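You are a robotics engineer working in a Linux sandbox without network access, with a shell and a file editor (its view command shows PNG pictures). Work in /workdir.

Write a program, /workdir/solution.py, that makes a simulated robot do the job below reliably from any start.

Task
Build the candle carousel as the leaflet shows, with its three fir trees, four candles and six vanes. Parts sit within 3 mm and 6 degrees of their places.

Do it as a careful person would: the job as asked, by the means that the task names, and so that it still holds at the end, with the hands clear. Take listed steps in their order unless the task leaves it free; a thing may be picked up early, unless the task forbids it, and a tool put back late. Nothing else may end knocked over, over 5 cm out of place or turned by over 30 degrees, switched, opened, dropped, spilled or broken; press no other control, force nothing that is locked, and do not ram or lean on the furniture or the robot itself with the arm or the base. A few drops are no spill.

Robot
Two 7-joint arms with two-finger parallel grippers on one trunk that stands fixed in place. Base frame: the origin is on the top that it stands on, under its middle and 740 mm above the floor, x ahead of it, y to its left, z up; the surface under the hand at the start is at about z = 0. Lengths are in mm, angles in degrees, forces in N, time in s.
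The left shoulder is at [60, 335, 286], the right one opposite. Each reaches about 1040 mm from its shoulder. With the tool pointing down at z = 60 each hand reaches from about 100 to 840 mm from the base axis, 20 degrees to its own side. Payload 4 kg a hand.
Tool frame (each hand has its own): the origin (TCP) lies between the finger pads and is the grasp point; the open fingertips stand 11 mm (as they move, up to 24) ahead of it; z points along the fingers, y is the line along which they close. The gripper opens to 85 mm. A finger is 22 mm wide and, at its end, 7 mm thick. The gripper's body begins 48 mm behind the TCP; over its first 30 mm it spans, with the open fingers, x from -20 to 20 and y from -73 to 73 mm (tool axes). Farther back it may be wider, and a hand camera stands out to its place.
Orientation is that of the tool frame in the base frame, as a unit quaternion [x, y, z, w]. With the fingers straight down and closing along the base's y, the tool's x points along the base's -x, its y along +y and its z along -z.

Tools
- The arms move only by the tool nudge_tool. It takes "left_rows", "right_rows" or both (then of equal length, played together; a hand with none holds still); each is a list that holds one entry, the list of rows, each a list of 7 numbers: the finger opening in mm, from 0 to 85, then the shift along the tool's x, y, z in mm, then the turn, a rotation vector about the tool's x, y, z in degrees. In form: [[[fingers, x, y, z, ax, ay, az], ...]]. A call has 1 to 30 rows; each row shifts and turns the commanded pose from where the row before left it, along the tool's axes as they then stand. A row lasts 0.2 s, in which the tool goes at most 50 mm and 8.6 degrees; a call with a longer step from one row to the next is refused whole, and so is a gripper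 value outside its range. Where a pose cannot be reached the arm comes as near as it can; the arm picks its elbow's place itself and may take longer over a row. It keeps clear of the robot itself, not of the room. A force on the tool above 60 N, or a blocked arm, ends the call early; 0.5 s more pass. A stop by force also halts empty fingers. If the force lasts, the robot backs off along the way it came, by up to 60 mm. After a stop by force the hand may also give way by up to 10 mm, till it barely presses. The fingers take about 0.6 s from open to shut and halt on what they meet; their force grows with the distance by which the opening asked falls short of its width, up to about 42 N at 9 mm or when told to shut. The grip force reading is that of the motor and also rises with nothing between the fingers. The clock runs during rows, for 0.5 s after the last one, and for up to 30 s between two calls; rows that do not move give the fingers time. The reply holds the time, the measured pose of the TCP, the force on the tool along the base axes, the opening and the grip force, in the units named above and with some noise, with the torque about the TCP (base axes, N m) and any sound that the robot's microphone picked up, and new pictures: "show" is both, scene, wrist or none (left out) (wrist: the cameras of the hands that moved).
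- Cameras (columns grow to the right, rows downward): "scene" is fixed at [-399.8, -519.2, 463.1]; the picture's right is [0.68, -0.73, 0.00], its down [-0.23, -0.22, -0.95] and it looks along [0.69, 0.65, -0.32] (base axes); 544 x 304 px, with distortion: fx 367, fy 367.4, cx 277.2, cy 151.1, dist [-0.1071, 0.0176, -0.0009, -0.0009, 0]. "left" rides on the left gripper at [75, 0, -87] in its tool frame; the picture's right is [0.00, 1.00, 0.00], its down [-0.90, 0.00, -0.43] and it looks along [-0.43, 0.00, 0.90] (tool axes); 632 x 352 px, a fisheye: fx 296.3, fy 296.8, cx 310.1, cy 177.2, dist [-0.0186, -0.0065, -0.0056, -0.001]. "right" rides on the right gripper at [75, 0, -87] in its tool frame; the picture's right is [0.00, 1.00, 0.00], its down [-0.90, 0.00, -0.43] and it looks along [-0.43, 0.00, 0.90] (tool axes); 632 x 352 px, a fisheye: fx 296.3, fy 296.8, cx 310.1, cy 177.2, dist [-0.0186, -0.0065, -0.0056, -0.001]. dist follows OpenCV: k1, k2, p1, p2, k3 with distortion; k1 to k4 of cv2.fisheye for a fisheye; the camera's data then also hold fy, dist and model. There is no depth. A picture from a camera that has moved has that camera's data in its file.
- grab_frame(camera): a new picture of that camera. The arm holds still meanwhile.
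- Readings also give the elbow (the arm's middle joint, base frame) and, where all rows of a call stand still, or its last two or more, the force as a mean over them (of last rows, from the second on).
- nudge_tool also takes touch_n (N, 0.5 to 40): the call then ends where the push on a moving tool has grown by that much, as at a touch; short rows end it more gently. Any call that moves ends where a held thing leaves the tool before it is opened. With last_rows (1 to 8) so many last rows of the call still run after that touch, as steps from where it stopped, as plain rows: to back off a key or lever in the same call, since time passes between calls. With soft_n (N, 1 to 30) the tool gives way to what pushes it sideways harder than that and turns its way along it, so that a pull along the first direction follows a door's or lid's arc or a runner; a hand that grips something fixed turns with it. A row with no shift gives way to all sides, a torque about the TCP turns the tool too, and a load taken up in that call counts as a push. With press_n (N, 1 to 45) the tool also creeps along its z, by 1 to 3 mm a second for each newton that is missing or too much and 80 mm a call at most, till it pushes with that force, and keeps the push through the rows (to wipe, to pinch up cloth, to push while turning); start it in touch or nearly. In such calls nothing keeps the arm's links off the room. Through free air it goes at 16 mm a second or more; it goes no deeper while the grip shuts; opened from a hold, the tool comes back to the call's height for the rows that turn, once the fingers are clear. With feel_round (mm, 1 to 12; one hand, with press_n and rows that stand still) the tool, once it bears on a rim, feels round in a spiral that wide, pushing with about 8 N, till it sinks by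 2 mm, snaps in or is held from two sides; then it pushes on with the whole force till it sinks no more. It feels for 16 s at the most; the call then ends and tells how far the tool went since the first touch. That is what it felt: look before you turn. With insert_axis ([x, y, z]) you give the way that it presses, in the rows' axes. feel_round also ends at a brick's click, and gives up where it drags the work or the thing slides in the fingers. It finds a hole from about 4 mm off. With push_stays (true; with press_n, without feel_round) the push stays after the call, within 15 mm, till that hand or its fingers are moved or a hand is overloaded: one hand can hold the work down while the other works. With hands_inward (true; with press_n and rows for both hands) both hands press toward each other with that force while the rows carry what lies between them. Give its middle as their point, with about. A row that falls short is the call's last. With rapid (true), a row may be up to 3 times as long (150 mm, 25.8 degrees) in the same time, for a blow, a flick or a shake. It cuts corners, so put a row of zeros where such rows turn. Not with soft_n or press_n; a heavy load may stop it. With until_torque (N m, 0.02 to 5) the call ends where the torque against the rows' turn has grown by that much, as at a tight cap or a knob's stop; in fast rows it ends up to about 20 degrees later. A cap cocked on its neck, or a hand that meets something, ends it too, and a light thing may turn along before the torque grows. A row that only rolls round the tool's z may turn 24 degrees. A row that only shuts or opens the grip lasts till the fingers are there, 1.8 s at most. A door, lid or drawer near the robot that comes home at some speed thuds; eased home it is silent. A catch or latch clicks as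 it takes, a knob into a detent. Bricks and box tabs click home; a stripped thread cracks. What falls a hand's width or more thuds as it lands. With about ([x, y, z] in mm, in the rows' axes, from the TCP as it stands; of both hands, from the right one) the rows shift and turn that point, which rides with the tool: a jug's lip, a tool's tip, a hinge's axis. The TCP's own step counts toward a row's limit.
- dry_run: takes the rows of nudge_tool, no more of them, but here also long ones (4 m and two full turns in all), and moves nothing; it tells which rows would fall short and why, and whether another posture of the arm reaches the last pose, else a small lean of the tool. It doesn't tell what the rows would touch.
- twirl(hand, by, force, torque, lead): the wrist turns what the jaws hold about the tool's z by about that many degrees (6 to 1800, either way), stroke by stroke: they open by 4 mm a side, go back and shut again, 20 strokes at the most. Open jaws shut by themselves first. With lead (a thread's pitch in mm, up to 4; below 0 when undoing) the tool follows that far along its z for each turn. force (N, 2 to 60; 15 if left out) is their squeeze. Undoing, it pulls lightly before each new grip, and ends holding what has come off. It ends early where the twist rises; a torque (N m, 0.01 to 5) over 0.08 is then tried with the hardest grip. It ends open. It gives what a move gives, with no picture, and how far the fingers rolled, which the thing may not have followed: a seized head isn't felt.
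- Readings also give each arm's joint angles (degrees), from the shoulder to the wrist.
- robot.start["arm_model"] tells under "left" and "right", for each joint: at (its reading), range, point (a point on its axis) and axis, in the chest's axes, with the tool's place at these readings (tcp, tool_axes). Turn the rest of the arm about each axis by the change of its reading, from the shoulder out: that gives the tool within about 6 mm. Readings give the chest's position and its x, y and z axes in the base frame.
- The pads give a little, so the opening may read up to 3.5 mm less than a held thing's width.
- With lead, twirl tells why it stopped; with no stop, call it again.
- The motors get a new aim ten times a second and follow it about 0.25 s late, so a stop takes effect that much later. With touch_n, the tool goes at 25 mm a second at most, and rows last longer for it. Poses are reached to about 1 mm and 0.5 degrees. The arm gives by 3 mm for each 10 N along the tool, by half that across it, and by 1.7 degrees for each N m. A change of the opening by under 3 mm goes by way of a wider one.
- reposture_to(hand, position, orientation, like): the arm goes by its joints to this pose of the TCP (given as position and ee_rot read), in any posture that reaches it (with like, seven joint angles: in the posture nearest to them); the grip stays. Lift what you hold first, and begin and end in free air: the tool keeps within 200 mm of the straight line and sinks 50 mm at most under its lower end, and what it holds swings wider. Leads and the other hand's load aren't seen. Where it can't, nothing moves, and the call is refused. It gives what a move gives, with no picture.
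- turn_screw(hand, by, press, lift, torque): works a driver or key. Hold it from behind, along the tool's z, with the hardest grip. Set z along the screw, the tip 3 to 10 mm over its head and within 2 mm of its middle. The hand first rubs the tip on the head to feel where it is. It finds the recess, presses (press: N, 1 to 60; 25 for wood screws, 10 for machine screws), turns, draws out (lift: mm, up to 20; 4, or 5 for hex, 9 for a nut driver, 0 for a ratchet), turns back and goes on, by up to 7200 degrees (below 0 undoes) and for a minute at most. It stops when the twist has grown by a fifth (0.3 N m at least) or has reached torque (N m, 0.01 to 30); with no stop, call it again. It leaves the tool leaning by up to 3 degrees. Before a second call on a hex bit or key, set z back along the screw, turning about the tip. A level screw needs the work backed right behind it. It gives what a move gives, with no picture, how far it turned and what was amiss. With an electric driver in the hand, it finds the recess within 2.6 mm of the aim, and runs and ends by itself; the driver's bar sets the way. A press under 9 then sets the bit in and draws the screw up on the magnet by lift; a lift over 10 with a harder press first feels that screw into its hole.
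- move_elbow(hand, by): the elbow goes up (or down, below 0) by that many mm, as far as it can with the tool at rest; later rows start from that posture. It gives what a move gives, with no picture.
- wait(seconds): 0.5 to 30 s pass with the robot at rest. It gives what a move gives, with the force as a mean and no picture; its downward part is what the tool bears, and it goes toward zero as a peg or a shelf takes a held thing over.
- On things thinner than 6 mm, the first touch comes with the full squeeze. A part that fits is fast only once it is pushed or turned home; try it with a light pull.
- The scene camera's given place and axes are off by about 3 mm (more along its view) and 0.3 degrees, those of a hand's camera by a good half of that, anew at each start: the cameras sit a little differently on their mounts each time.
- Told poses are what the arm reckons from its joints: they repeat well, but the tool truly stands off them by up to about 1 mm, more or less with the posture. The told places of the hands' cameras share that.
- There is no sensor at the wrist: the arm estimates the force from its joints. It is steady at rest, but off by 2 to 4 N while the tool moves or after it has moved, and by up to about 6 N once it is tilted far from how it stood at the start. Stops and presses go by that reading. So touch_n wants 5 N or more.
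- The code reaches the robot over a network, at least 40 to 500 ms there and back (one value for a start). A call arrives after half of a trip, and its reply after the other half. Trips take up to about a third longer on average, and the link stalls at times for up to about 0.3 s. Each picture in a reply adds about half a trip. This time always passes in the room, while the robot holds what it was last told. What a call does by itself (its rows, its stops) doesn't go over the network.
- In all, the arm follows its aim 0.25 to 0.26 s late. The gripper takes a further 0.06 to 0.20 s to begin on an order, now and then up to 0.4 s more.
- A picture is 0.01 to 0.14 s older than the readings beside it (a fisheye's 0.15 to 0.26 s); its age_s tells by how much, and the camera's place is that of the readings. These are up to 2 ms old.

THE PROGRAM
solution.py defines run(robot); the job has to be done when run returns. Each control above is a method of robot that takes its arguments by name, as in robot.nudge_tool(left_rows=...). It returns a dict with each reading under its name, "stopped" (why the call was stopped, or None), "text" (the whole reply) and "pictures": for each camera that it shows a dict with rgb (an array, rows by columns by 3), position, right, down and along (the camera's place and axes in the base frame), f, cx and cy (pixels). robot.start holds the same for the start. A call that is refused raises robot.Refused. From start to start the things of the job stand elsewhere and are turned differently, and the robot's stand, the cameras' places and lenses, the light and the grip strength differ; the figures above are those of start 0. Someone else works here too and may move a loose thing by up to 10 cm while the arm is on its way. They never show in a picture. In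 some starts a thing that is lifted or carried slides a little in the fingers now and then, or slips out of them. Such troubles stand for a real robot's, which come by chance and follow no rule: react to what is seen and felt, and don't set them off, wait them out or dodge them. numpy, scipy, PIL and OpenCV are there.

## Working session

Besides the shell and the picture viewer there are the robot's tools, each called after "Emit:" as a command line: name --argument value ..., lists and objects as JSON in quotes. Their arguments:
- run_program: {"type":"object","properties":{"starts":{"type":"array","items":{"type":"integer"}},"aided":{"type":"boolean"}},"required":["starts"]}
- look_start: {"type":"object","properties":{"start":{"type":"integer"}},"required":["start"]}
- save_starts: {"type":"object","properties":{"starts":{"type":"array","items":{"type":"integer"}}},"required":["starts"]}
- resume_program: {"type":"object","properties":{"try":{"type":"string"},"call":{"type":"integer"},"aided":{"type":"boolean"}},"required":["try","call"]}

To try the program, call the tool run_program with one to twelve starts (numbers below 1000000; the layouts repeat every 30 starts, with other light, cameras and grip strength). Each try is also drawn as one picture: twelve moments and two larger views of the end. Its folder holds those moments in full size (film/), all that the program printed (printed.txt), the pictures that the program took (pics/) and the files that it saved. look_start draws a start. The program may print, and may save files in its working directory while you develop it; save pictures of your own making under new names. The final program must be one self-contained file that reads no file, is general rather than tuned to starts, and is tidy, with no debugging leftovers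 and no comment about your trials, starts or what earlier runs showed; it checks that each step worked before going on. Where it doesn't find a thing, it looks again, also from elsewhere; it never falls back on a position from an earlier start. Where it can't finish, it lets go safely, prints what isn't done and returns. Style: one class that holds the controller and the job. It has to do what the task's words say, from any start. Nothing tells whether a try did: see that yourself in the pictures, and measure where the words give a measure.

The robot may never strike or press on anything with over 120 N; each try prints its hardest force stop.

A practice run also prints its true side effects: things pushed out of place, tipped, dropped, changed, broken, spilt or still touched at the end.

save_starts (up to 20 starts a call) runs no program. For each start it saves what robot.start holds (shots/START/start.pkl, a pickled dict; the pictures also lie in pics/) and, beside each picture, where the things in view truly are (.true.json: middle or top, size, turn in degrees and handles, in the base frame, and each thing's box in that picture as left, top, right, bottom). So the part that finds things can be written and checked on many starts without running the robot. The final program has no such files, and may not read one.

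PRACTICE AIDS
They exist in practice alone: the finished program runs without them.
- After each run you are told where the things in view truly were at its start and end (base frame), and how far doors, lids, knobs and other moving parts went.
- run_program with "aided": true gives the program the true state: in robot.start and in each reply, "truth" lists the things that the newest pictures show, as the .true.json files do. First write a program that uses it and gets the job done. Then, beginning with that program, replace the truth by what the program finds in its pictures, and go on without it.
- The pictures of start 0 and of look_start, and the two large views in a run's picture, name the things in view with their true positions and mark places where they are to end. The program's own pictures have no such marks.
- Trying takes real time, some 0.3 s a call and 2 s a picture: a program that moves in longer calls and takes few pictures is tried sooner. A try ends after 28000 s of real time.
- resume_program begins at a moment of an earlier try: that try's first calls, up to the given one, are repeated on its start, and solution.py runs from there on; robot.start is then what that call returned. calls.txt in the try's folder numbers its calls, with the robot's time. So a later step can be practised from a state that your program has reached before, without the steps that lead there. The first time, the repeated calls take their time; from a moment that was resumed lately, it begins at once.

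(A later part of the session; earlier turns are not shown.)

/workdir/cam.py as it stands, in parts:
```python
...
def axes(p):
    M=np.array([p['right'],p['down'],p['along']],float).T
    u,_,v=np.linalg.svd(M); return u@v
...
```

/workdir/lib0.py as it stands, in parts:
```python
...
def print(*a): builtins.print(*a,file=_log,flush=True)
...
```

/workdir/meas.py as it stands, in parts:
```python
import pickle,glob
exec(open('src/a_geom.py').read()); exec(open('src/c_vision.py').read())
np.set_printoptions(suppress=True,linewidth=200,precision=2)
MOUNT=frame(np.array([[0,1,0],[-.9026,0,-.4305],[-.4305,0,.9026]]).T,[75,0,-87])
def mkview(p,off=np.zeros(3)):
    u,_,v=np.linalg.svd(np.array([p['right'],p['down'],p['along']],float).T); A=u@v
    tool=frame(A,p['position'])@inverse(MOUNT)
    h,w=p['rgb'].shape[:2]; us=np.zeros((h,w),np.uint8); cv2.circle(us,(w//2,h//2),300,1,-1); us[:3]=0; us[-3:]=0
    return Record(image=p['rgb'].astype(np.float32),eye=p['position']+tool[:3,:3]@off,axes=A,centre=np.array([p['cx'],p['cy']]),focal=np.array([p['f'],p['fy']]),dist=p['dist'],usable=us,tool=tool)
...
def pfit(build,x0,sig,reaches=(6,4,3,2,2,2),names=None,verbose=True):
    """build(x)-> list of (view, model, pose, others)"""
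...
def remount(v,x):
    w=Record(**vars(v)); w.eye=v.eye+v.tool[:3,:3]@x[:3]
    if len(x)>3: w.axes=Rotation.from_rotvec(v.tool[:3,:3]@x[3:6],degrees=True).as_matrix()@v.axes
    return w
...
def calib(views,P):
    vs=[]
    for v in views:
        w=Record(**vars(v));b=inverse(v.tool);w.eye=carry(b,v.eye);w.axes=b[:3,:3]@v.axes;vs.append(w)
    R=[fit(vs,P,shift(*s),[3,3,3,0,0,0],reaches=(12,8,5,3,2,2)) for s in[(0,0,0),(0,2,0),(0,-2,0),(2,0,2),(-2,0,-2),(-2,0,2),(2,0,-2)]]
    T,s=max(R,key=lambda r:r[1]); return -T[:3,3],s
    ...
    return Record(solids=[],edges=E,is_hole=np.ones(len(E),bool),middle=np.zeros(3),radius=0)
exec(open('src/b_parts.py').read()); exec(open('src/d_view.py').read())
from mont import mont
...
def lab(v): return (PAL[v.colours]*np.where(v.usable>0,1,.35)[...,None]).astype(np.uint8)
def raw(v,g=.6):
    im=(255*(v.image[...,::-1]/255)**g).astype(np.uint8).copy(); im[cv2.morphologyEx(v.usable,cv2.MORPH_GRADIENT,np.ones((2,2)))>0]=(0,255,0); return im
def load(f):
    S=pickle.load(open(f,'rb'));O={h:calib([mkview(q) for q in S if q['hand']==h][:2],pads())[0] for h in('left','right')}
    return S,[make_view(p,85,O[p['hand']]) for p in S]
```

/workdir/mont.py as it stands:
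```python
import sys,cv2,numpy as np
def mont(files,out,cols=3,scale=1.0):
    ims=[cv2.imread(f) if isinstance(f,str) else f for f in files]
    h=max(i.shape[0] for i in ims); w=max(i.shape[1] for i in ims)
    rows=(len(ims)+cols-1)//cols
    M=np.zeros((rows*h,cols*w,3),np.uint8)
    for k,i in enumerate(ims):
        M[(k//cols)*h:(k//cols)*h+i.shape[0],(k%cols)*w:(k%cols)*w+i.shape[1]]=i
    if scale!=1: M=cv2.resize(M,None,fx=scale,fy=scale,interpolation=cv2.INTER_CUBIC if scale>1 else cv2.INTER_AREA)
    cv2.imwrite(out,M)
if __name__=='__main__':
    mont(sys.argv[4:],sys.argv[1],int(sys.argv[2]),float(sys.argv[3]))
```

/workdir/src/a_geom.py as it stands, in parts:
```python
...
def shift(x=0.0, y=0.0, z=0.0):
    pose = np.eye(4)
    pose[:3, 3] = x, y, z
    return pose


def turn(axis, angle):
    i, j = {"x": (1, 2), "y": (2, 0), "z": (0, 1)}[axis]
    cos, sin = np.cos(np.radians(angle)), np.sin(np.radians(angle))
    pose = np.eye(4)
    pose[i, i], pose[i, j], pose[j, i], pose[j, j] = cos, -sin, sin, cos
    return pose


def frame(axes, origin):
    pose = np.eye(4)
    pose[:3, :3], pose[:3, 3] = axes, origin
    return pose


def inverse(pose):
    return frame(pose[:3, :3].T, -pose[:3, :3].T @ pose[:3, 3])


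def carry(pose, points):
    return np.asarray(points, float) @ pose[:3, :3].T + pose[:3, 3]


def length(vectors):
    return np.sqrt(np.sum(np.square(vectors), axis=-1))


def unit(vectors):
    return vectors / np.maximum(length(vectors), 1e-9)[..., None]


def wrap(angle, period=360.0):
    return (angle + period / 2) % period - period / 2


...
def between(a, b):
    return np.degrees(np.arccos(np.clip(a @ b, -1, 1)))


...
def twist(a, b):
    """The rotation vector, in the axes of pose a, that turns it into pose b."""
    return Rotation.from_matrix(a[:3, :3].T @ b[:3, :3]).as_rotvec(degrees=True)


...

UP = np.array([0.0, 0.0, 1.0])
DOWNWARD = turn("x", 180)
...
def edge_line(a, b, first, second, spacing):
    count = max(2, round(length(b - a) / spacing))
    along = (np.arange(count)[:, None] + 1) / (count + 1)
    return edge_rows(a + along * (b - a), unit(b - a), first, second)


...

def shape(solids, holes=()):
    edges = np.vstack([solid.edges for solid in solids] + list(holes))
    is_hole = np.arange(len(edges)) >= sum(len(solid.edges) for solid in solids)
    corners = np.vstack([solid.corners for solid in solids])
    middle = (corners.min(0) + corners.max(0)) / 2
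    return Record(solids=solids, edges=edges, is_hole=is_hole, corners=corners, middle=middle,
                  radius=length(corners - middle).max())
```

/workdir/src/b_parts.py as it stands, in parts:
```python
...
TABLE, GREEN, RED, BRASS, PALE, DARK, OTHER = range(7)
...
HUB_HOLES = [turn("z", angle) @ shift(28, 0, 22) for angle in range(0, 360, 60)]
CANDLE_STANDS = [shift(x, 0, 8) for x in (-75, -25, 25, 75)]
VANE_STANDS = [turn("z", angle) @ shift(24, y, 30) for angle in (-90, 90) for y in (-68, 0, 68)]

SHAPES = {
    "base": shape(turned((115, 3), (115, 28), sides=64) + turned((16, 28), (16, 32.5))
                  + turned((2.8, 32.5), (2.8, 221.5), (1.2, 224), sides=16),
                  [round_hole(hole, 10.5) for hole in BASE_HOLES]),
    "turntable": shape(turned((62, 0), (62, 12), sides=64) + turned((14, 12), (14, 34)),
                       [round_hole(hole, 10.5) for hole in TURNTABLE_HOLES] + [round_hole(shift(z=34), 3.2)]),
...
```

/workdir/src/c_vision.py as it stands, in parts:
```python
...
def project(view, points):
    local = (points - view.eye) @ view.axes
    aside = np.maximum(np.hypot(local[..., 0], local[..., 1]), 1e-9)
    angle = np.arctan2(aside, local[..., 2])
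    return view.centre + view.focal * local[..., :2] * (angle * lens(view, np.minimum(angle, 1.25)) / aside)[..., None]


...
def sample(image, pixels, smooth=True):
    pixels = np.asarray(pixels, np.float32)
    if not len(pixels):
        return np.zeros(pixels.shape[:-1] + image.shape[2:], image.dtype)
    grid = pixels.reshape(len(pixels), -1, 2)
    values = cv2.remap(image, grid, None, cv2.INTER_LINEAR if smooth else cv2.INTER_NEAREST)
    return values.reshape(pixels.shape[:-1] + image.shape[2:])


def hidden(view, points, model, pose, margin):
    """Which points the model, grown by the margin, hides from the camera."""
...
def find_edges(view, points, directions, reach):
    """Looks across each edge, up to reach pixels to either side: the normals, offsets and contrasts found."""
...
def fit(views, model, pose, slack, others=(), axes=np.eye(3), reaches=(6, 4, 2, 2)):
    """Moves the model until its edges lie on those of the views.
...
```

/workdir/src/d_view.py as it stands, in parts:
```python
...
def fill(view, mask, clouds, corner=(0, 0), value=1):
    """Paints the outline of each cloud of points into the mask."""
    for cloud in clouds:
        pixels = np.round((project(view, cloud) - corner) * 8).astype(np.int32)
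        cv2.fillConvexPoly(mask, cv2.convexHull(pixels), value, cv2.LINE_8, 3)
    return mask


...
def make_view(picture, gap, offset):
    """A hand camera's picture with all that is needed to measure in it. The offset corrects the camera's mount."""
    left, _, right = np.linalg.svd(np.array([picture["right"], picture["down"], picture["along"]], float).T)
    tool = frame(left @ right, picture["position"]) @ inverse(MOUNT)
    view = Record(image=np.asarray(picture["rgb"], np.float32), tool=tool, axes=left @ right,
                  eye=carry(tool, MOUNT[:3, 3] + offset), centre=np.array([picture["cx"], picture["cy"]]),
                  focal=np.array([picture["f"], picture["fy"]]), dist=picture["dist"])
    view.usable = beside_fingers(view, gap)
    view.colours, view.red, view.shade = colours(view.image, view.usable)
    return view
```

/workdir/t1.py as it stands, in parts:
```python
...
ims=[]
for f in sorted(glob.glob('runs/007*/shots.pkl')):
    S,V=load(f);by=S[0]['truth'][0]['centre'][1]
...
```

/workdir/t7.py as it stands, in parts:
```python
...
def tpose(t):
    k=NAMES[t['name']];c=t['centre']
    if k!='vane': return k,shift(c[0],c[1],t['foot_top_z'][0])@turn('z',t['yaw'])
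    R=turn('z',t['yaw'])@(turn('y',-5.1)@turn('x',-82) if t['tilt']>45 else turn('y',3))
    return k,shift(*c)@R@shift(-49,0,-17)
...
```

View /workdir/v/a.png

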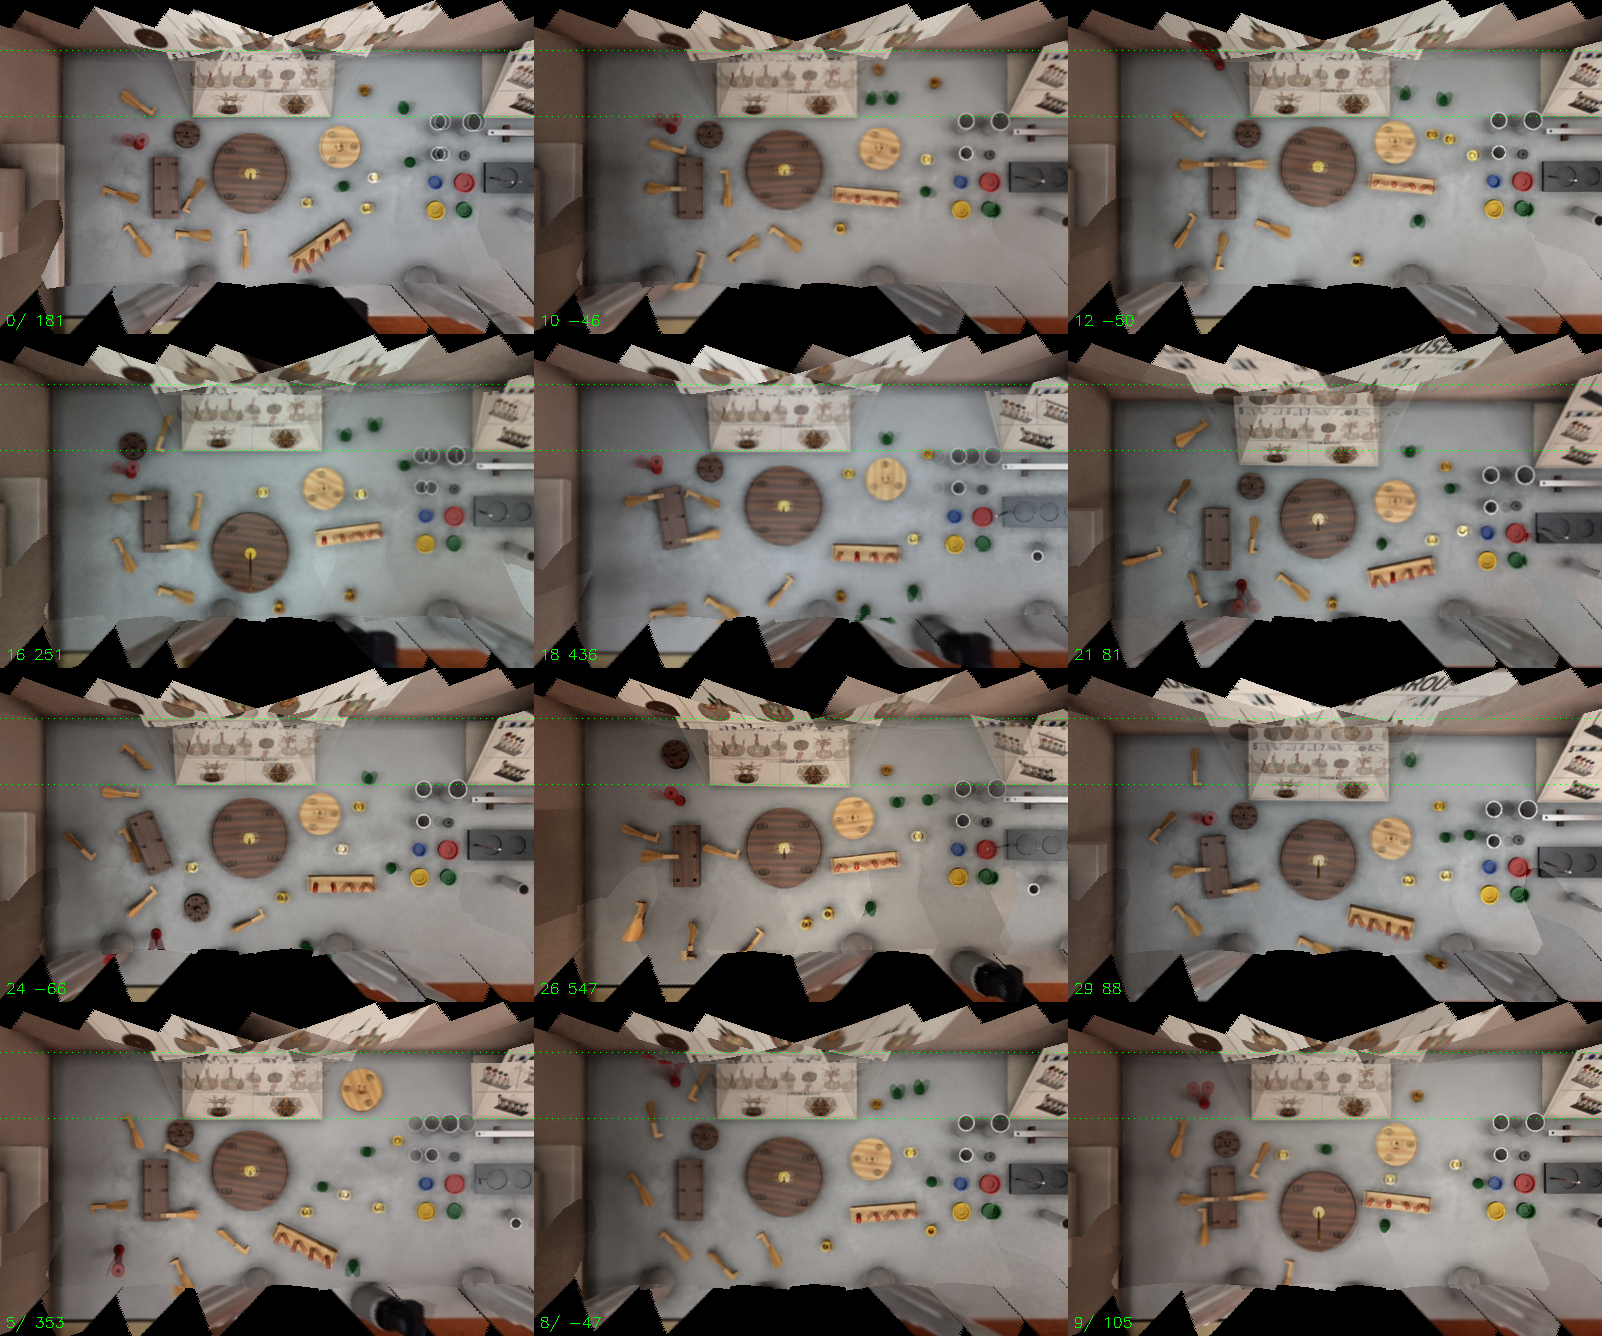

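```bash
cd /workdir && python3 - <<'EOF'
s=open('src/a_geom.py').read()
i=s.index('def shape(')
s=s[:i]+'''def shape(solids, holes=()):
    """A model: its edges for measuring, a cloud on its skin for keeping clear, a few inner points for finding."""
    edges = np.vstack([solid.edges for solid in solids] + list(holes))
    is_hole = np.arange(len(edges)) >= sum(len(solid.edges) for solid in solids)
    skin = []
    for solid in solids:
        points = grid(*zip(solid.corners.min(0) + 1, solid.corners.max(0)), step=4)
        depth = (solid.offsets - points @ solid.normals.T).min(1)
        skin.append(points[(depth >= 0) & (depth < 4)])
    skin = np.vstack(skin)
    cloud = np.vstack([thin_out(edges[:, :3], 2.5), skin])
    middle = skin.mean(0)
    return Record(solids=solids, edges=edges, is_hole=is_hole, cloud=cloud, middle=middle,
                  radius=length(cloud - middle).max(), inner=skin[(np.arange(30) * 0.618 % 1 * len(skin)).astype(int)])


'''
s=s.replace('''UP = np.array''','''def grid(x, y, z, step):
    return np.stack(np.meshgrid(*(np.arange(low, high + 1e-6, step) for low, high in (x, y, z))), -1).reshape(-1, 3)


def thin_out(points, step):
    return points[np.unique(np.floor(points / step), axis=0, return_index=True)[1]]


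UP = np.array''')
open('src/a_geom.py','w').write(s)

s=open('src/b_parts.py').read()
s=s.replace('CANDLE_STANDS = [shift(x, 0, 8) for x in (-75, -25, 25, 75)]\n','')
s+='''

def kind(name, count, colour, symmetry, usual, fallen=()):
    """The ways to rest, as delivered and after a fall, are given as (roll, pitch, height of the lowest point)."""
    model = SHAPES[name]

    def resting(roll, pitch, height):
        pose = turn("y", pitch) @ turn("x", roll)
        return shift(z=height - carry(pose, model.cloud)[:, 2].min()) @ pose

    return Record(name=name, model=model, count=count, colour=colour, symmetry=symmetry,
                  usual=[resting(*way) for way in usual], fallen=[resting(*way) for way in fallen])


STANDING = (0, 0, 0)
BASE = kind("base", 1, DARK, 90, [STANDING])
VANE_RACK = kind("vane rack", 1, DARK, 180, [STANDING])
CANDLE_RACK = kind("candle rack", 1, PALE, 180, [STANDING])
TURNTABLE = kind("turntable", 1, PALE, 120, [STANDING], [(0, 18, 0), (0, 155, 0), (0, 180, 0)])
HUB = kind("hub", 1, DARK, 60, [STANDING], [(0, 25, 0), (0, 90, 0), (0, 146, 0)])
COLUMN = kind("column", 1, RED, 0, [STANDING], [(0, 90, 0)])
CANDLE = kind("candle", 4, RED, 0, [(0, 0, 8)], [STANDING, (0, 90, 0), (0, 65, 0)])
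TREE = kind("tree", 3, GREEN, 0, [STANDING], [(0, 101, 0)])
SOCKET = kind("socket", 4, BRASS, 0, [STANDING], [(0, 75, 0), (0, 180, 0)])
VANE = kind("vane", 6, PALE, 360, [(-82, -5.1, 0), (0, 3, 14.5)],
            [(162.3, 0, 0), (124.2, 0, 0), (-48, 7.4, 0), (-40.4, 9.7, 0)])
KINDS = [BASE, VANE_RACK, CANDLE_RACK, TURNTABLE, HUB, COLUMN, CANDLE, TREE, SOCKET, VANE]

'''
open('src/b_parts.py','w').write(s)
EOF
cat > src/e_find.py <<'EOF'
# ---------------------------------------------------------------- finding things


def silhouette(view, model, pose):
    mask = np.zeros(view.usable.shape, np.uint8)
    if between(unit(carry(pose, model.middle) - view.eye), view.axes[:, 2]) > 75:
        return mask
    return fill(view, mask, [carry(pose, solid.corners) for solid in model.solids])


def solids_of(things):
    return [(thing.kind.model, thing.pose) for thing in things]


def unexplained(view, things):
    """The usable pixels, less those that show one of the things."""
    free = view.usable > 0
    for thing in things:
        outline = cv2.dilate(silhouette(view, thing.kind.model, thing.pose), np.ones((5, 5), np.uint8))
        free &= (outline == 0) | (view.colours != thing.kind.colour)
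    return free


def likeness(views, frees, kind, pose):
    """From 0 to 1: how well the patches of the kind's colour match its outline at this pose."""
    hits, total = 0, 30
    for view, free in zip(views, frees):
        outline = silhouette(view, kind.model, pose)
        inside, around = outline > 0, cv2.dilate(outline, np.ones((9, 9), np.uint8)) > outline
        coloured = free & (view.colours == kind.colour)
        hits += np.count_nonzero(inside & coloured)
        total += (np.count_nonzero(around & coloured) + 0.8 * np.count_nonzero(inside & free)
                  + 0.2 * np.count_nonzero(view.usable[inside]))
    return hits / total


def spin(pose, angle):
    return pose @ turn("z", angle)


def is_upright(pose):
    return pose[2, 2] > 0.98


def hole_turn(views, kind, pose, others):
    """Turns a disc about its axis to where the pictures show the rims of its holes."""
    rims = kind.model.edges[kind.model.is_hole]
    angles = np.arange(-kind.symmetry / 2, kind.symmetry / 2, 120 / length(rims[:, :2]).max())
    merits = np.zeros(len(angles))
    points = np.vstack([carry(spin(pose, angle), rims[:, :3]) for angle in angles])
    directions = np.vstack([rims[:, 3:6] @ spin(pose, angle)[:3, :3].T for angle in angles])
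    for view in views:
        _, offsets, contrast = find_edges(view, points, directions, 3)
        shown = sample(view.usable, project(view, points), False) > 0
        for other, other_pose in others:
            shown &= ~hidden(view, points, other, other_pose, 0)
        merits += (shown * np.minimum(contrast, 4) * np.exp(-offsets ** 2 / 4)).reshape(len(angles), -1).sum(1)
    return spin(pose, angles[merits.argmax()])


def settle(views, kind, pose, others, slack=(6, 6, 0.7, 0.3, 0.3, 10), reach=6):
    """Fits a thing that rests somewhere near this pose; returns the pose and the support of its edges."""
    reaches = (reach, 4, 2, 2)
    if is_upright(pose) and kind.symmetry < 180:
        pose, support = fit(views, kind.model, pose, (*slack[:5], 0), others, reaches=reaches)
        if not kind.symmetry:
            return pose, support
        pose, reaches = hole_turn(views, kind, pose, others), (3, 2)
    return fit(views, kind.model, pose, slack, others, reaches=reaches)


def first_guesses(views, frees, kind, rest, places, count):
    """The places and turns at which most of the kind's inner points fall on its colour."""
    model = kind.model
    rest = shift(*-carry(rest, model.middle)[:2]) @ rest
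    signs = [cv2.GaussianBlur(np.where(free, view.colours == kind.colour, 0.4).astype(np.float32), (0, 0), 1.5)
             for view, free in zip(views, frees)]
    middles = [project(view, places + carry(rest, model.middle)) for view in views]
    seen = np.array([sample(view.usable, pixels, False) for view, pixels in zip(views, middles)])
    weights = seen / np.array([length(places - view.eye) ** 2 for view in views])
    weights /= weights.sum(0) + 1e-12
    likely = sum(weight * sample(cv2.dilate(sign, np.ones((7, 7), np.uint8)), pixels)
                 for weight, sign, pixels in zip(weights, signs, middles)) > 0.6
    places, weights = places[likely], weights[:, likely]
    is_round = abs(rest[2, 2]) > 0.98 and kind.symmetry < 180
    poses = [turn("z", angle) @ rest for angle in ([0] if is_round else range(0, 360, 10))]
    merits = np.zeros((len(places), len(poses)))
    for (view, sign, weight), (number, pose) in product(zip(views, signs, weights), enumerate(poses)):
        counts = weight > 0
        pixels = project(view, places[counts, None] + carry(pose, model.inner))
        merits[counts, number] += weight[counts] * sample(sign, pixels).mean(1)
    guesses = []
    while len(guesses) < count and merits.size and merits.max() > 0.5:
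        place, number = np.unravel_index(merits.argmax(), merits.shape)
        guesses.append(shift(*places[place]) @ poses[number])
        alike = np.abs(wrap((np.arange(len(poses)) - number) * 10)) < 90
        merits[np.ix_(length(places - places[place]) < 0.5 * model.radius, alike)] = 0
    return guesses


def overlap(thing, other):
    """Whether two things, as found, fill the same space."""
    points = carry(inverse(other.pose) @ thing.pose, thing.kind.model.inner)
    depths = [(solid.offsets - points @ solid.normals.T).min(1) for solid in other.kind.model.solids]
    return thing.kind is other.kind and np.mean(np.max(depths, 0) > -8) > 0.3 or np.mean(np.max(depths, 0) > 0) > 0.5


def search(views, kind, rests, places, known, count, slack=(6, 6, 0.7, 0.3, 0.3, 10)):
    """Finds up to so many things of a kind, apart from the known ones, that rest in these ways on these places."""
    frees = [unexplained(view, known) for view in views]
    candidates = []
    for rest in rests:
        for pose in first_guesses(views, frees, kind, rest, places, 3 * count + 6):
            if likeness(views, frees, kind, pose) > 0.35:
                pose, support = settle(views, kind, pose, solids_of(known), slack)
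                like = likeness(views, frees, kind, pose)
                candidates.append(Record(kind=kind, pose=pose, seat=None, merit=like * support, like=like, support=support))
    found = []
    for candidate in sorted(candidates, key=lambda thing: -thing.merit):
        if candidate.merit > 0.1 and not any(overlap(candidate, other) for other in found + known):
            found.append(candidate)
    return found


EOF
python3 - <<'EOF'
s=open('/workdir/src/c_vision.py').read()
s=s.replace("""    if not len(pixels):
        return np.zeros(pixels.shape[:-1] + image.shape[2:], image.dtype)
    grid = pixels.reshape(len(pixels), -1, 2)
    values = cv2.remap(image, grid, None, cv2.INTER_LINEAR if smooth else cv2.INTER_NEAREST)
    return values.reshape(pixels.shape[:-1] + image.shape[2:])""","""    count = pixels.size // 2
    rows = np.resize(pixels, (count // 256 + 1, 256, 2))
    values = cv2.remap(image, rows, None, cv2.INTER_LINEAR if smooth else cv2.INTER_NEAREST)
    return values.reshape(-1, *image.shape[2:])[:count].reshape(pixels.shape[:-1] + image.shape[2:])""")
open('/workdir/src/c_vision.py','w').write(s)
EOF
cat >> meas.py <<'EOF'
exec(open('src/e_find.py').read())
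NAMES={'carousel base':'base','carousel turntable':'turntable','wooden fir tree':'tree','brass candle socket':'socket','small red candle':'candle','turned column':'column','fan hub':'hub','fan vane':'vane'}
def boxc(t):
    c=t.kind.model.cloud;return carry(t.pose,(c.min(0)+c.max(0))/2)
EOF
cat > t8.py <<'EOF'
exec(open('meas.py').read())
import time
for f in sorted(glob.glob('runs/007*/shots.pkl')):
    S,V=load(f);by=S[0]['truth'][0]['centre'][1];tr=S[0]['truth']
    P=grid((-40,730),(by-560,by+560),(0,0),3);K=[];t0=time.time();out=''
    for k in KINDS:
        F=search(V,k,k.usual,P,K,k.count);G=F[:k.count];K+=G
        E=[min([length(boxc(g)[:2]-t['centre'][:2]) for g in G]+[99]) for t in tr if NAMES[t['name']]==k.name]
        out+=' %s%s %.2f/%.2f e%.1f'%(k.name[:4],'' if len(G)==k.count else '!%d'%len(G),G[-1].merit if G else 0,F[k.count].merit if len(F)>k.count else 0,max(E+[0]))
    print(f[14:16],'%.0fs'%(time.time()-t0),out.replace('0.','.').replace('/.00',''))
    pickle.dump([(t.kind.name,t.pose) for t in K],open(f.replace('shots','found'),'wb'))
EOF
python3 t8.py
```

```text
0/ 11s  base .69/.11 e1.3 vane .66/.15 e.0 cand .44/.13 e.0 turn .77 e2.4 hub .64/.13 e1.9 colu .56 e2.2 cand .34 e8.0 tree .50 e2.6 sock!3 .29 e99.0 vane .53/.37 e2.7
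10 10s  base .78 e1.0 vane .77/.23 e.0 cand .52/.15 e.0 turn .84 e1.5 hub .70/.12 e1.2 colu .69 e1.9 cand .37 e2.7 tree .35 e1.8 sock .18/.15 e99.0 vane .65/.41 e1.4
12 10s  base .68 e.4 vane .66/.33 e.0 cand .65/.17 e.0 turn .82 e3.5 hub .69/.12 e2.8 colu .12 e99.0 cand!2 .14 e99.0 tree .37 e3.6 sock .27/.14 e99.0 vane .62/.41 e2.0
16 12s  base .74 e2.7 vane .64/.40 e.0 cand .45/.12 e.0 turn .78 e3.0 hub .27/.20 e99.0 colu .56 e1.9 cand!0 .00 e99.0 tree .45 e4.6 sock .26/.19 e99.0 vane .49/.48 e99.0
18 10s  base .75 e2.2 vane .64/.25 e.0 cand .55/.13 e.0 turn .80 e2.5 hub .67/.22 e2.9 colu .64 e2.9 cand!1 .33 e99.0 tree .43 e2.7 sock .21 e99.0 vane .57/.42 e1.6
21 11s  base .81 e2.4 vane .77/.16 e.0 cand .62/.13 e.0 turn .85 e2.7 hub .70/.11 e2.2 colu .66/.14 e2.6 cand .40/.16 e3.7 tree .52/.14 e2.5 sock .28/.15 e95.1 vane .54/.24 e2.5
24 10s  base .71 e2.9 vane .81/.38 e.0 cand .52/.15 e.0 turn .78 e4.8 hub .74/.16 e4.1 colu .65/.14 e4.4 cand .28/.15 e6.7 tree .39/.15 e6.4 sock .28/.14 e99.0 vane .58/.36 e4.2
26 9s  base .72 e4.2 vane .82/.22 e.0 cand .63/.14 e.0 turn .83 e3.5 hub .18 e99.0 colu .74 e1.0 cand .42 e4.3 tree .59 e4.2 sock .29/.21 e99.0 vane .52/.44 e4.7
29 11s  base .78 e2.6 vane .66/.16 e.0 cand .67/.11 e.0 turn .85 e1.8 hub .74/.10 e2.1 colu .70 e2.5 cand .34/.15 e3.0 tree .25 e1.7 sock .29/.29 e99.0 vane .62/.42 e4.2
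5/ 11s  base .32 e9.3 vane .78/.25 e.0 cand .68/.14 e.0 turn .73 e3.2 hub .70/.28 e2.4 colu .68 e1.3 cand .43 e2.8 tree .55 e2.6 sock .26/.14 e99.0 vane .60/.32 e1.9
8/ 10s  base .31 e8.3 vane .86 e.0 cand .62/.17 e.0 turn .81 e1.8 hub .70 e1.7 colu .59 e1.8 cand .30 e2.1 tree .45 e2.2 sock!3 .26 e99.0 vane .44/.38 e2.4
9/ 10s  base .86 e.6 vane .70/.21 e.0 cand .51 e.0 turn .52 e1.2 hub .73/.19 e.5 colu .63 e.3 cand .39 e1.8 tree .43 e2.5 sock .14 e99.0 vane .59/.44 e.9
```

```bash
cd /workdir && cat > t9.py <<'EOF'
exec(open('meas.py').read())
KN={k.name:k for k in KINDS}
for f in sorted(glob.glob('runs/007*/shots.pkl'))[4:9]:
    S,V=load(f);tr=S[0]['truth'];K=pickle.load(open(f.replace('shots','found'),'rb'));I=[]
    for n,T in K:
        for t in tr:
            d=np.array(t['centre'][:2])-T[:2,3]
            if NAMES[t['name']]==n and n in('base','turntable','hub') and length(d)<6: I.append((KN[n].model,shift(*d,-T[2,3])@T))
    for v,p in zip(V,S):
        x=pfit(lambda x:[(remount(v,x),m,T,()) for m,T in I],[0]*6,[.3,.3,.3,1,1,1],verbose=False)
        T=frame(p['tcp'][1],p['tcp'][0])
        print(f[14:16],p['hand'][0],p['tcp'][0].round(),x,p['age_s'],(inverse(T)@v.tool)[:3,3],twist(T,v.tool))
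EOF
python3 t9.py
```

```text
18 r [ 370. -330.  420.] [ 0.05  0.19 -0.02 -0.03  0.22 -0.09] 0.235 [-0.44  0.39 -0.49] [-0.02 -0.07  0.05]
18 l [370. 817. 420.] [-0.1   0.04 -0.15 -0.32  0.02  0.09] 0.171 [-0.34 -0.3   0.01] [0.06 0.02 0.09]
18 l [369. 636. 420.] [-0.05  0.14 -0.01 -0.29  0.   -0.01] 0.19 [-0.34 -0.6  -0.28] [ 0.    0.07 -0.01]
18 l [369. 436. 420.] [ 0.08 -0.05 -0.19 -0.21 -0.05 -0.07] 0.18 [-0.11 -0.44 -0.08] [ 0.03 -0.01 -0.01]
18 l [370. 216. 420.] [ 0.09  0.24 -0.55 -0.18 -0.08 -0.09] 0.178 [ 0.02 -0.67 -0.06] [-0.03  0.02  0.03]
18 l [371.  -4. 420.] [ 0.01  0.38 -0.35 -0.17  0.06 -0.08] 0.177 [-0.65 -0.47 -0.25] [ 0.08 -0.03  0.06]
21 r [ 370. -139.  420.] [ 0.01  0.19 -0.29 -0.1  -0.17 -0.1 ] 0.186 [ 0.67 -0.56 -0.17] [-0.02  0.04  0.02]
21 r [ 370. -359.  420.] [ 0.06  0.21 -0.13 -0.12 -0.24 -0.01] 0.21 [ 0.66 -0.64 -0.43] [0.   0.1  0.05]
21 l [370. 461. 420.] [ 0.17 -0.18 -0.15 -0.07 -0.28  0.02] 0.214 [0.3  0.26 0.35] [-0.04  0.03  0.07]
21 l [370. 281. 420.] [ 0.16 -0.11 -0.19 -0.05 -0.29  0.01] 0.197 [ 0.43 -0.01  0.74] [-0.   -0.04  0.02]
21 l [370.  81. 419.] [ 0.12  0.27 -0.44 -0.04 -0.23  0.01] 0.218 [ 0.37 -0.42  0.37] [-0.02  0.06  0.04]
24 r [370. -65. 420.] [ 0.04  0.23 -0.   -0.29 -0.15 -0.21] 0.184 [ 0.37 -0.54 -0.29] [ 0.05 -0.06 -0.01]
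24 r [ 370. -286.  420.] [ 0.07  0.11 -0.16 -0.31 -0.27 -0.22] 0.161 [ 0.64 -0.69 -0.06] [-0.01 -0.09 -0.07]
24 r [ 370. -506.  420.] [ 0.04  0.29 -0.14 -0.3  -0.25 -0.25] 0.156 [ 0.08 -1.02 -0.06] [0.02 0.07 0.  ]
24 l [370. 314. 420.] [-0.06  0.08 -0.06 -0.31 -0.28  0.08] 0.196 [ 0.46 -0.11  0.44] [ 0.05 -0.05 -0.05]
24 l [370. 134. 420.] [ 0.04 -0.02 -0.16 -0.31 -0.25  0.12] 0.193 [-0.22  0.1   0.58] [ 0.03 -0.06 -0.12]
26 r [ 370. -330.  420.] [ 0.01  0.08  0.   -0.17 -0.64  0.06] 0.214 [-0.19 -0.14 -0.52] [ 0.05  0.05 -0.02]
26 l [370. 747. 420.] [ 0.16 -0.05  0.05 -0.15 -0.29  0.1 ] 0.24 [ 0.12 -0.45  0.23] [0.02 0.08 0.01]
26 l [370. 547. 420.] [ 0.13 -0.1  -0.26 -0.18 -0.26  0.16] 0.218 [-0.29 -0.35  0.06] [-0.11  0.05  0.01]
26 l [369. 327. 420.] [ 0.15  0.08 -0.26 -0.24 -0.28  0.26] 0.241 [-0.05 -0.73  0.22] [ 0.06  0.04 -0.04]
26 l [370. 107. 420.] [ 0.19  0.23 -0.14 -0.29 -0.44  0.32] 0.234 [-0.26 -0.65  0.08] [0.04 0.01 0.08]
29 r [ 370. -132.  420.] [ 0.12  0.16 -0.41 -0.   -0.25 -0.16] 0.228 [ 0.85  0.16 -0.3 ] [-0.11 -0.08  0.02]
29 r [ 370. -352.  420.] [ 0.09  0.37 -0.19 -0.05 -0.26 -0.11] 0.235 [ 0.59 -0.06 -0.28] [-0.08 -0.   -0.04]
29 l [370. 468. 420.] [ 0.14 -0.25 -0.15 -0.02 -0.22 -0.17] 0.188 [0.42 0.85 0.03] [-0.11 -0.04 -0.01]
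29 l [370. 288. 420.] [ 0.13 -0.27 -0.28 -0.05 -0.18 -0.12] 0.187 [0.11 0.26 0.48] [-0.13 -0.08 -0.04]
29 l [370.  87. 420.] [ 0.2   0.09 -0.51  0.05 -0.23 -0.12] 0.184 [0.3  0.19 0.02] [-0.11 -0.08 -0.03]
```

```bash
cd /workdir && python3 - <<'EOF'
s=open('src/d_view.py').read()
s=s.replace('centre=np.array([picture["cx"], picture["cy"]]),','centre=np.array([picture["cx"], picture["cy"]]) - 0.5,')
s='''MOUNT = shift(75, 0, -87) @ turn("y", -25.5) @ turn("z", 90)
PAD_EDGES = [((9.2, 42.5, 11), (-10.7, 42.5, 11)), ((-10.7, 42.5, 11), (-10.7, 42.5, -26.5)),
             ((9.2, 42.5, 11), (9.2, 50.5, 11)), ((9.2, 45.3, 11), (9.2, 45.3, -26.5))]


'''+s+'''def mount_offset(pictures):
    """How far a hand camera sits from its told place, from where its pictures show the open pads."""
    edges = np.vstack([edge_line(*np.multiply(ends, (1, side, 1)), UP, UP, spacing)
                       for ends, spacing in zip(PAD_EDGES, (1.4, 1.6, 0.8, 3.1)) for side in (1, -1)])
    pads = Record(solids=[], edges=edges, is_hole=np.ones(len(edges), bool), middle=np.zeros(3), radius=0)
    views = [make_view(picture, 85, np.zeros(3)) for picture in pictures]
    for view in views:
        view.eye, view.axes, view.usable = MOUNT[:3, 3], MOUNT[:3, :3], np.ones_like(view.usable)
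    fits = [fit(views, pads, shift(*start), (3, 3, 3, 0, 0, 0), reaches=(12, 8, 5, 3, 2, 2))
            for start in [(0, 0, 0), *product((-2, 2), (-1.5, 1.5), (-2, 2))]]
    return -max(fits, key=lambda result: result[1])[0][:3, 3]


'''
open('src/d_view.py','w').write(s)
s=open('meas.py').read()
s=s.replace("calib([mkview(q) for q in S if q['hand']==h][:2],pads())[0]","mount_offset([q for q in S if q['hand']==h][:2])")
open('meas.py','w').write(s)
s=open('src/e_find.py').read()
s=s.replace("    reaches = (reach, 4, 2, 2)\n","    reaches = (reach, reach, 4, 2, 2)\n")
open('src/e_find.py','w').write(s)
EOF
cat > t10.py <<'EOF'
exec(open('meas.py').read())
print(MOUNT)
KN={k.name:k for k in KINDS};ims=[]
for f in sorted(glob.glob('runs/007*/shots.pkl')):
    S,V=load(f);tr=S[0]['truth'];K=[Record(kind=KN[n],pose=T) for n,T in pickle.load(open(f.replace('shots','found'),'rb'))]
    for t in tr:
        k=KN[NAMES[t['name']]]
        if min([length(boxc(g)[:2]-t['centre'][:2]) for g in K if g.kind is k]+[99])>20:
            T=shift(*t['centre'][:2],t['foot_top_z'][0]);kn=[g for g in K if KINDS.index(g.kind)<KINDS.index(k)] if 0 else [g for g in K if g.kind.name in('base','vane rack','candle rack','turntable')]
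            T2,s=settle(V,k,T,solids_of(kn));fr=[unexplained(v,kn) for v in V]
            us=[int(sample(v.usable,project(v,np.array([t['centre']],float)),False)[0]) for v in V]
            print(f[14:16],k.name,t['centre'],us,'like %.2f %.2f supp %.2f'%(likeness(V,fr,k,T),likeness(V,fr,k,T2),s))
            if sum(us):
                v=min([v for v,u in zip(V,us) if u],key=lambda v:length(v.eye-t['centre']));u=project(v,np.array(t['centre'],float))
                ims.append(np.hstack([cv2.resize(cv2.getRectSubPix(im,(70,70),tuple(map(float,u.round()+.5))),None,fx=2.5,fy=2.5,interpolation=0) for im in(raw(v,.8),lab(v))]))
mont(ims,'v/a.png',5)
EOF
python3 t10.py
```

```text
[[  0.    -0.9   -0.43  75.  ]
 [  1.     0.     0.     0.  ]
 [  0.    -0.43   0.9  -87.  ]
 [  0.     0.     0.     1.  ]]
0/ socket [370.0, -194.0, 15.0] [1, 1, 1, 1, 1, 1] like 0.32 0.32 supp 0.63
0/ socket [620.0, -164.0, 15.0] [1, 1, 1, 1, 1, 1] like 0.47 0.48 supp 0.56
10 socket [681.0, -328.0, 15.0] [1, 1, 1, 1, 1] like 0.22 0.22 supp 0.46
10 socket [641.0, -496.0, 15.0] [1, 1, 1, 1, 1] like 0.39 0.39 supp 0.72
12 socket [129.0, -168.0, 15.0] [1, 1, 0, 0, 0] like 0.62 0.62 supp 0.82
12 candle [355.0, -226.0, 47.0] [1, 1, 1, 1, 1] like 0.47 0.49 supp 0.78
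12 candle [351.0, -276.0, 47.0] [1, 1, 1, 1, 1] like 0.52 0.51 supp 0.77
12 candle [346.0, -326.0, 47.0] [1, 1, 1, 1, 1] like 0.50 0.50 supp 0.79
12 column [705.0, 247.0, 55.0] [1, 1, 0, 0, 0] like 0.49 0.53 supp 0.49
16 candle [292.0, 30.0, 47.0] [0, 1, 1, 1, 0, 1] like 0.40 0.40 supp 0.85
16 candle [298.0, -20.0, 47.0] [1, 1, 1, 1, 1, 1] like 0.36 0.37 supp 0.84
16 socket [126.0, -49.0, 15.0] [1, 0, 1, 0, 0, 1] like 0.47 0.45 supp 0.60
16 candle [305.0, -69.0, 47.0] [1, 1, 1, 1, 1, 1] like 0.39 0.40 supp 0.82
16 candle [312.0, -119.0, 47.0] [1, 0, 1, 1, 1, 1] like 0.41 0.40 supp 0.81
16 hub [558.0, 600.0, 21.0] [1, 0, 1, 1, 1, 1] like 0.82 0.82 supp 0.71
16 vane [596.0, 508.0, 11.0] [1, 0, 1, 1, 1, 1] like 0.21 0.23 supp 0.28
18 candle [251.0, 266.0, 47.0] [1, 1, 1, 0, 1, 0] like 0.38 0.37 supp 0.78
18 candle [249.0, 216.0, 47.0] [1, 1, 1, 0, 1, 0] like 0.37 0.34 supp 0.69
18 socket [124.0, 266.0, 15.0] [1, 1, 0, 1, 1, 0] like 0.38 0.39 supp 0.72
18 candle [248.0, 166.0, 47.0] [1, 1, 1, 0, 1, 0] like 0.36 0.34 supp 0.73
18 socket [534.0, 5.0, 15.0] [1, 1, 1, 1, 1, 1] like 0.48 0.51 supp 0.75
21 socket [314.0, -352.0, 15.0] [1, 1, 1, 1, 1] like 0.56 0.56 supp 0.90
24 socket [358.0, -344.0, 15.0] [1, 1, 1, 1, 1] like 0.37 0.37 supp 0.55
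26 socket [394.0, 147.0, 15.0] [1, 1, 1, 1, 1] like 0.46 0.48 supp 0.83
26 hub [634.0, 869.0, 21.0] [0, 1, 1, 1, 1] like 0.74 0.75 supp 0.77
29 socket [33.0, -242.0, 15.0] [0, 0, 1, 0, 0] like 0.25 0.25 supp 0.83
5/ socket [325.0, 69.0, 15.0] [1, 1, 1, 1, 1, 1] like 0.59 0.59 supp 0.78
8/ socket [584.0, -323.0, 15.0] [1, 1, 1, 1, 1] like 0.49 0.49 supp 0.70
8/ socket [223.0, -487.0, 15.0] [1, 0, 1, 1, 1] like 0.49 0.50 supp 0.74
9/ socket [368.0, -112.0, 15.0] [1, 1, 1, 1, 1] like 0.59 0.61 supp 0.62
9/ socket [410.0, -306.0, 15.0] [1, 1, 1, 1, 1] like 0.36 0.34 supp 0.57
9/ socket [606.0, -192.0, 15.0] [1, 1, 1, 1, 1] like 0.47 0.47 supp 0.57
```

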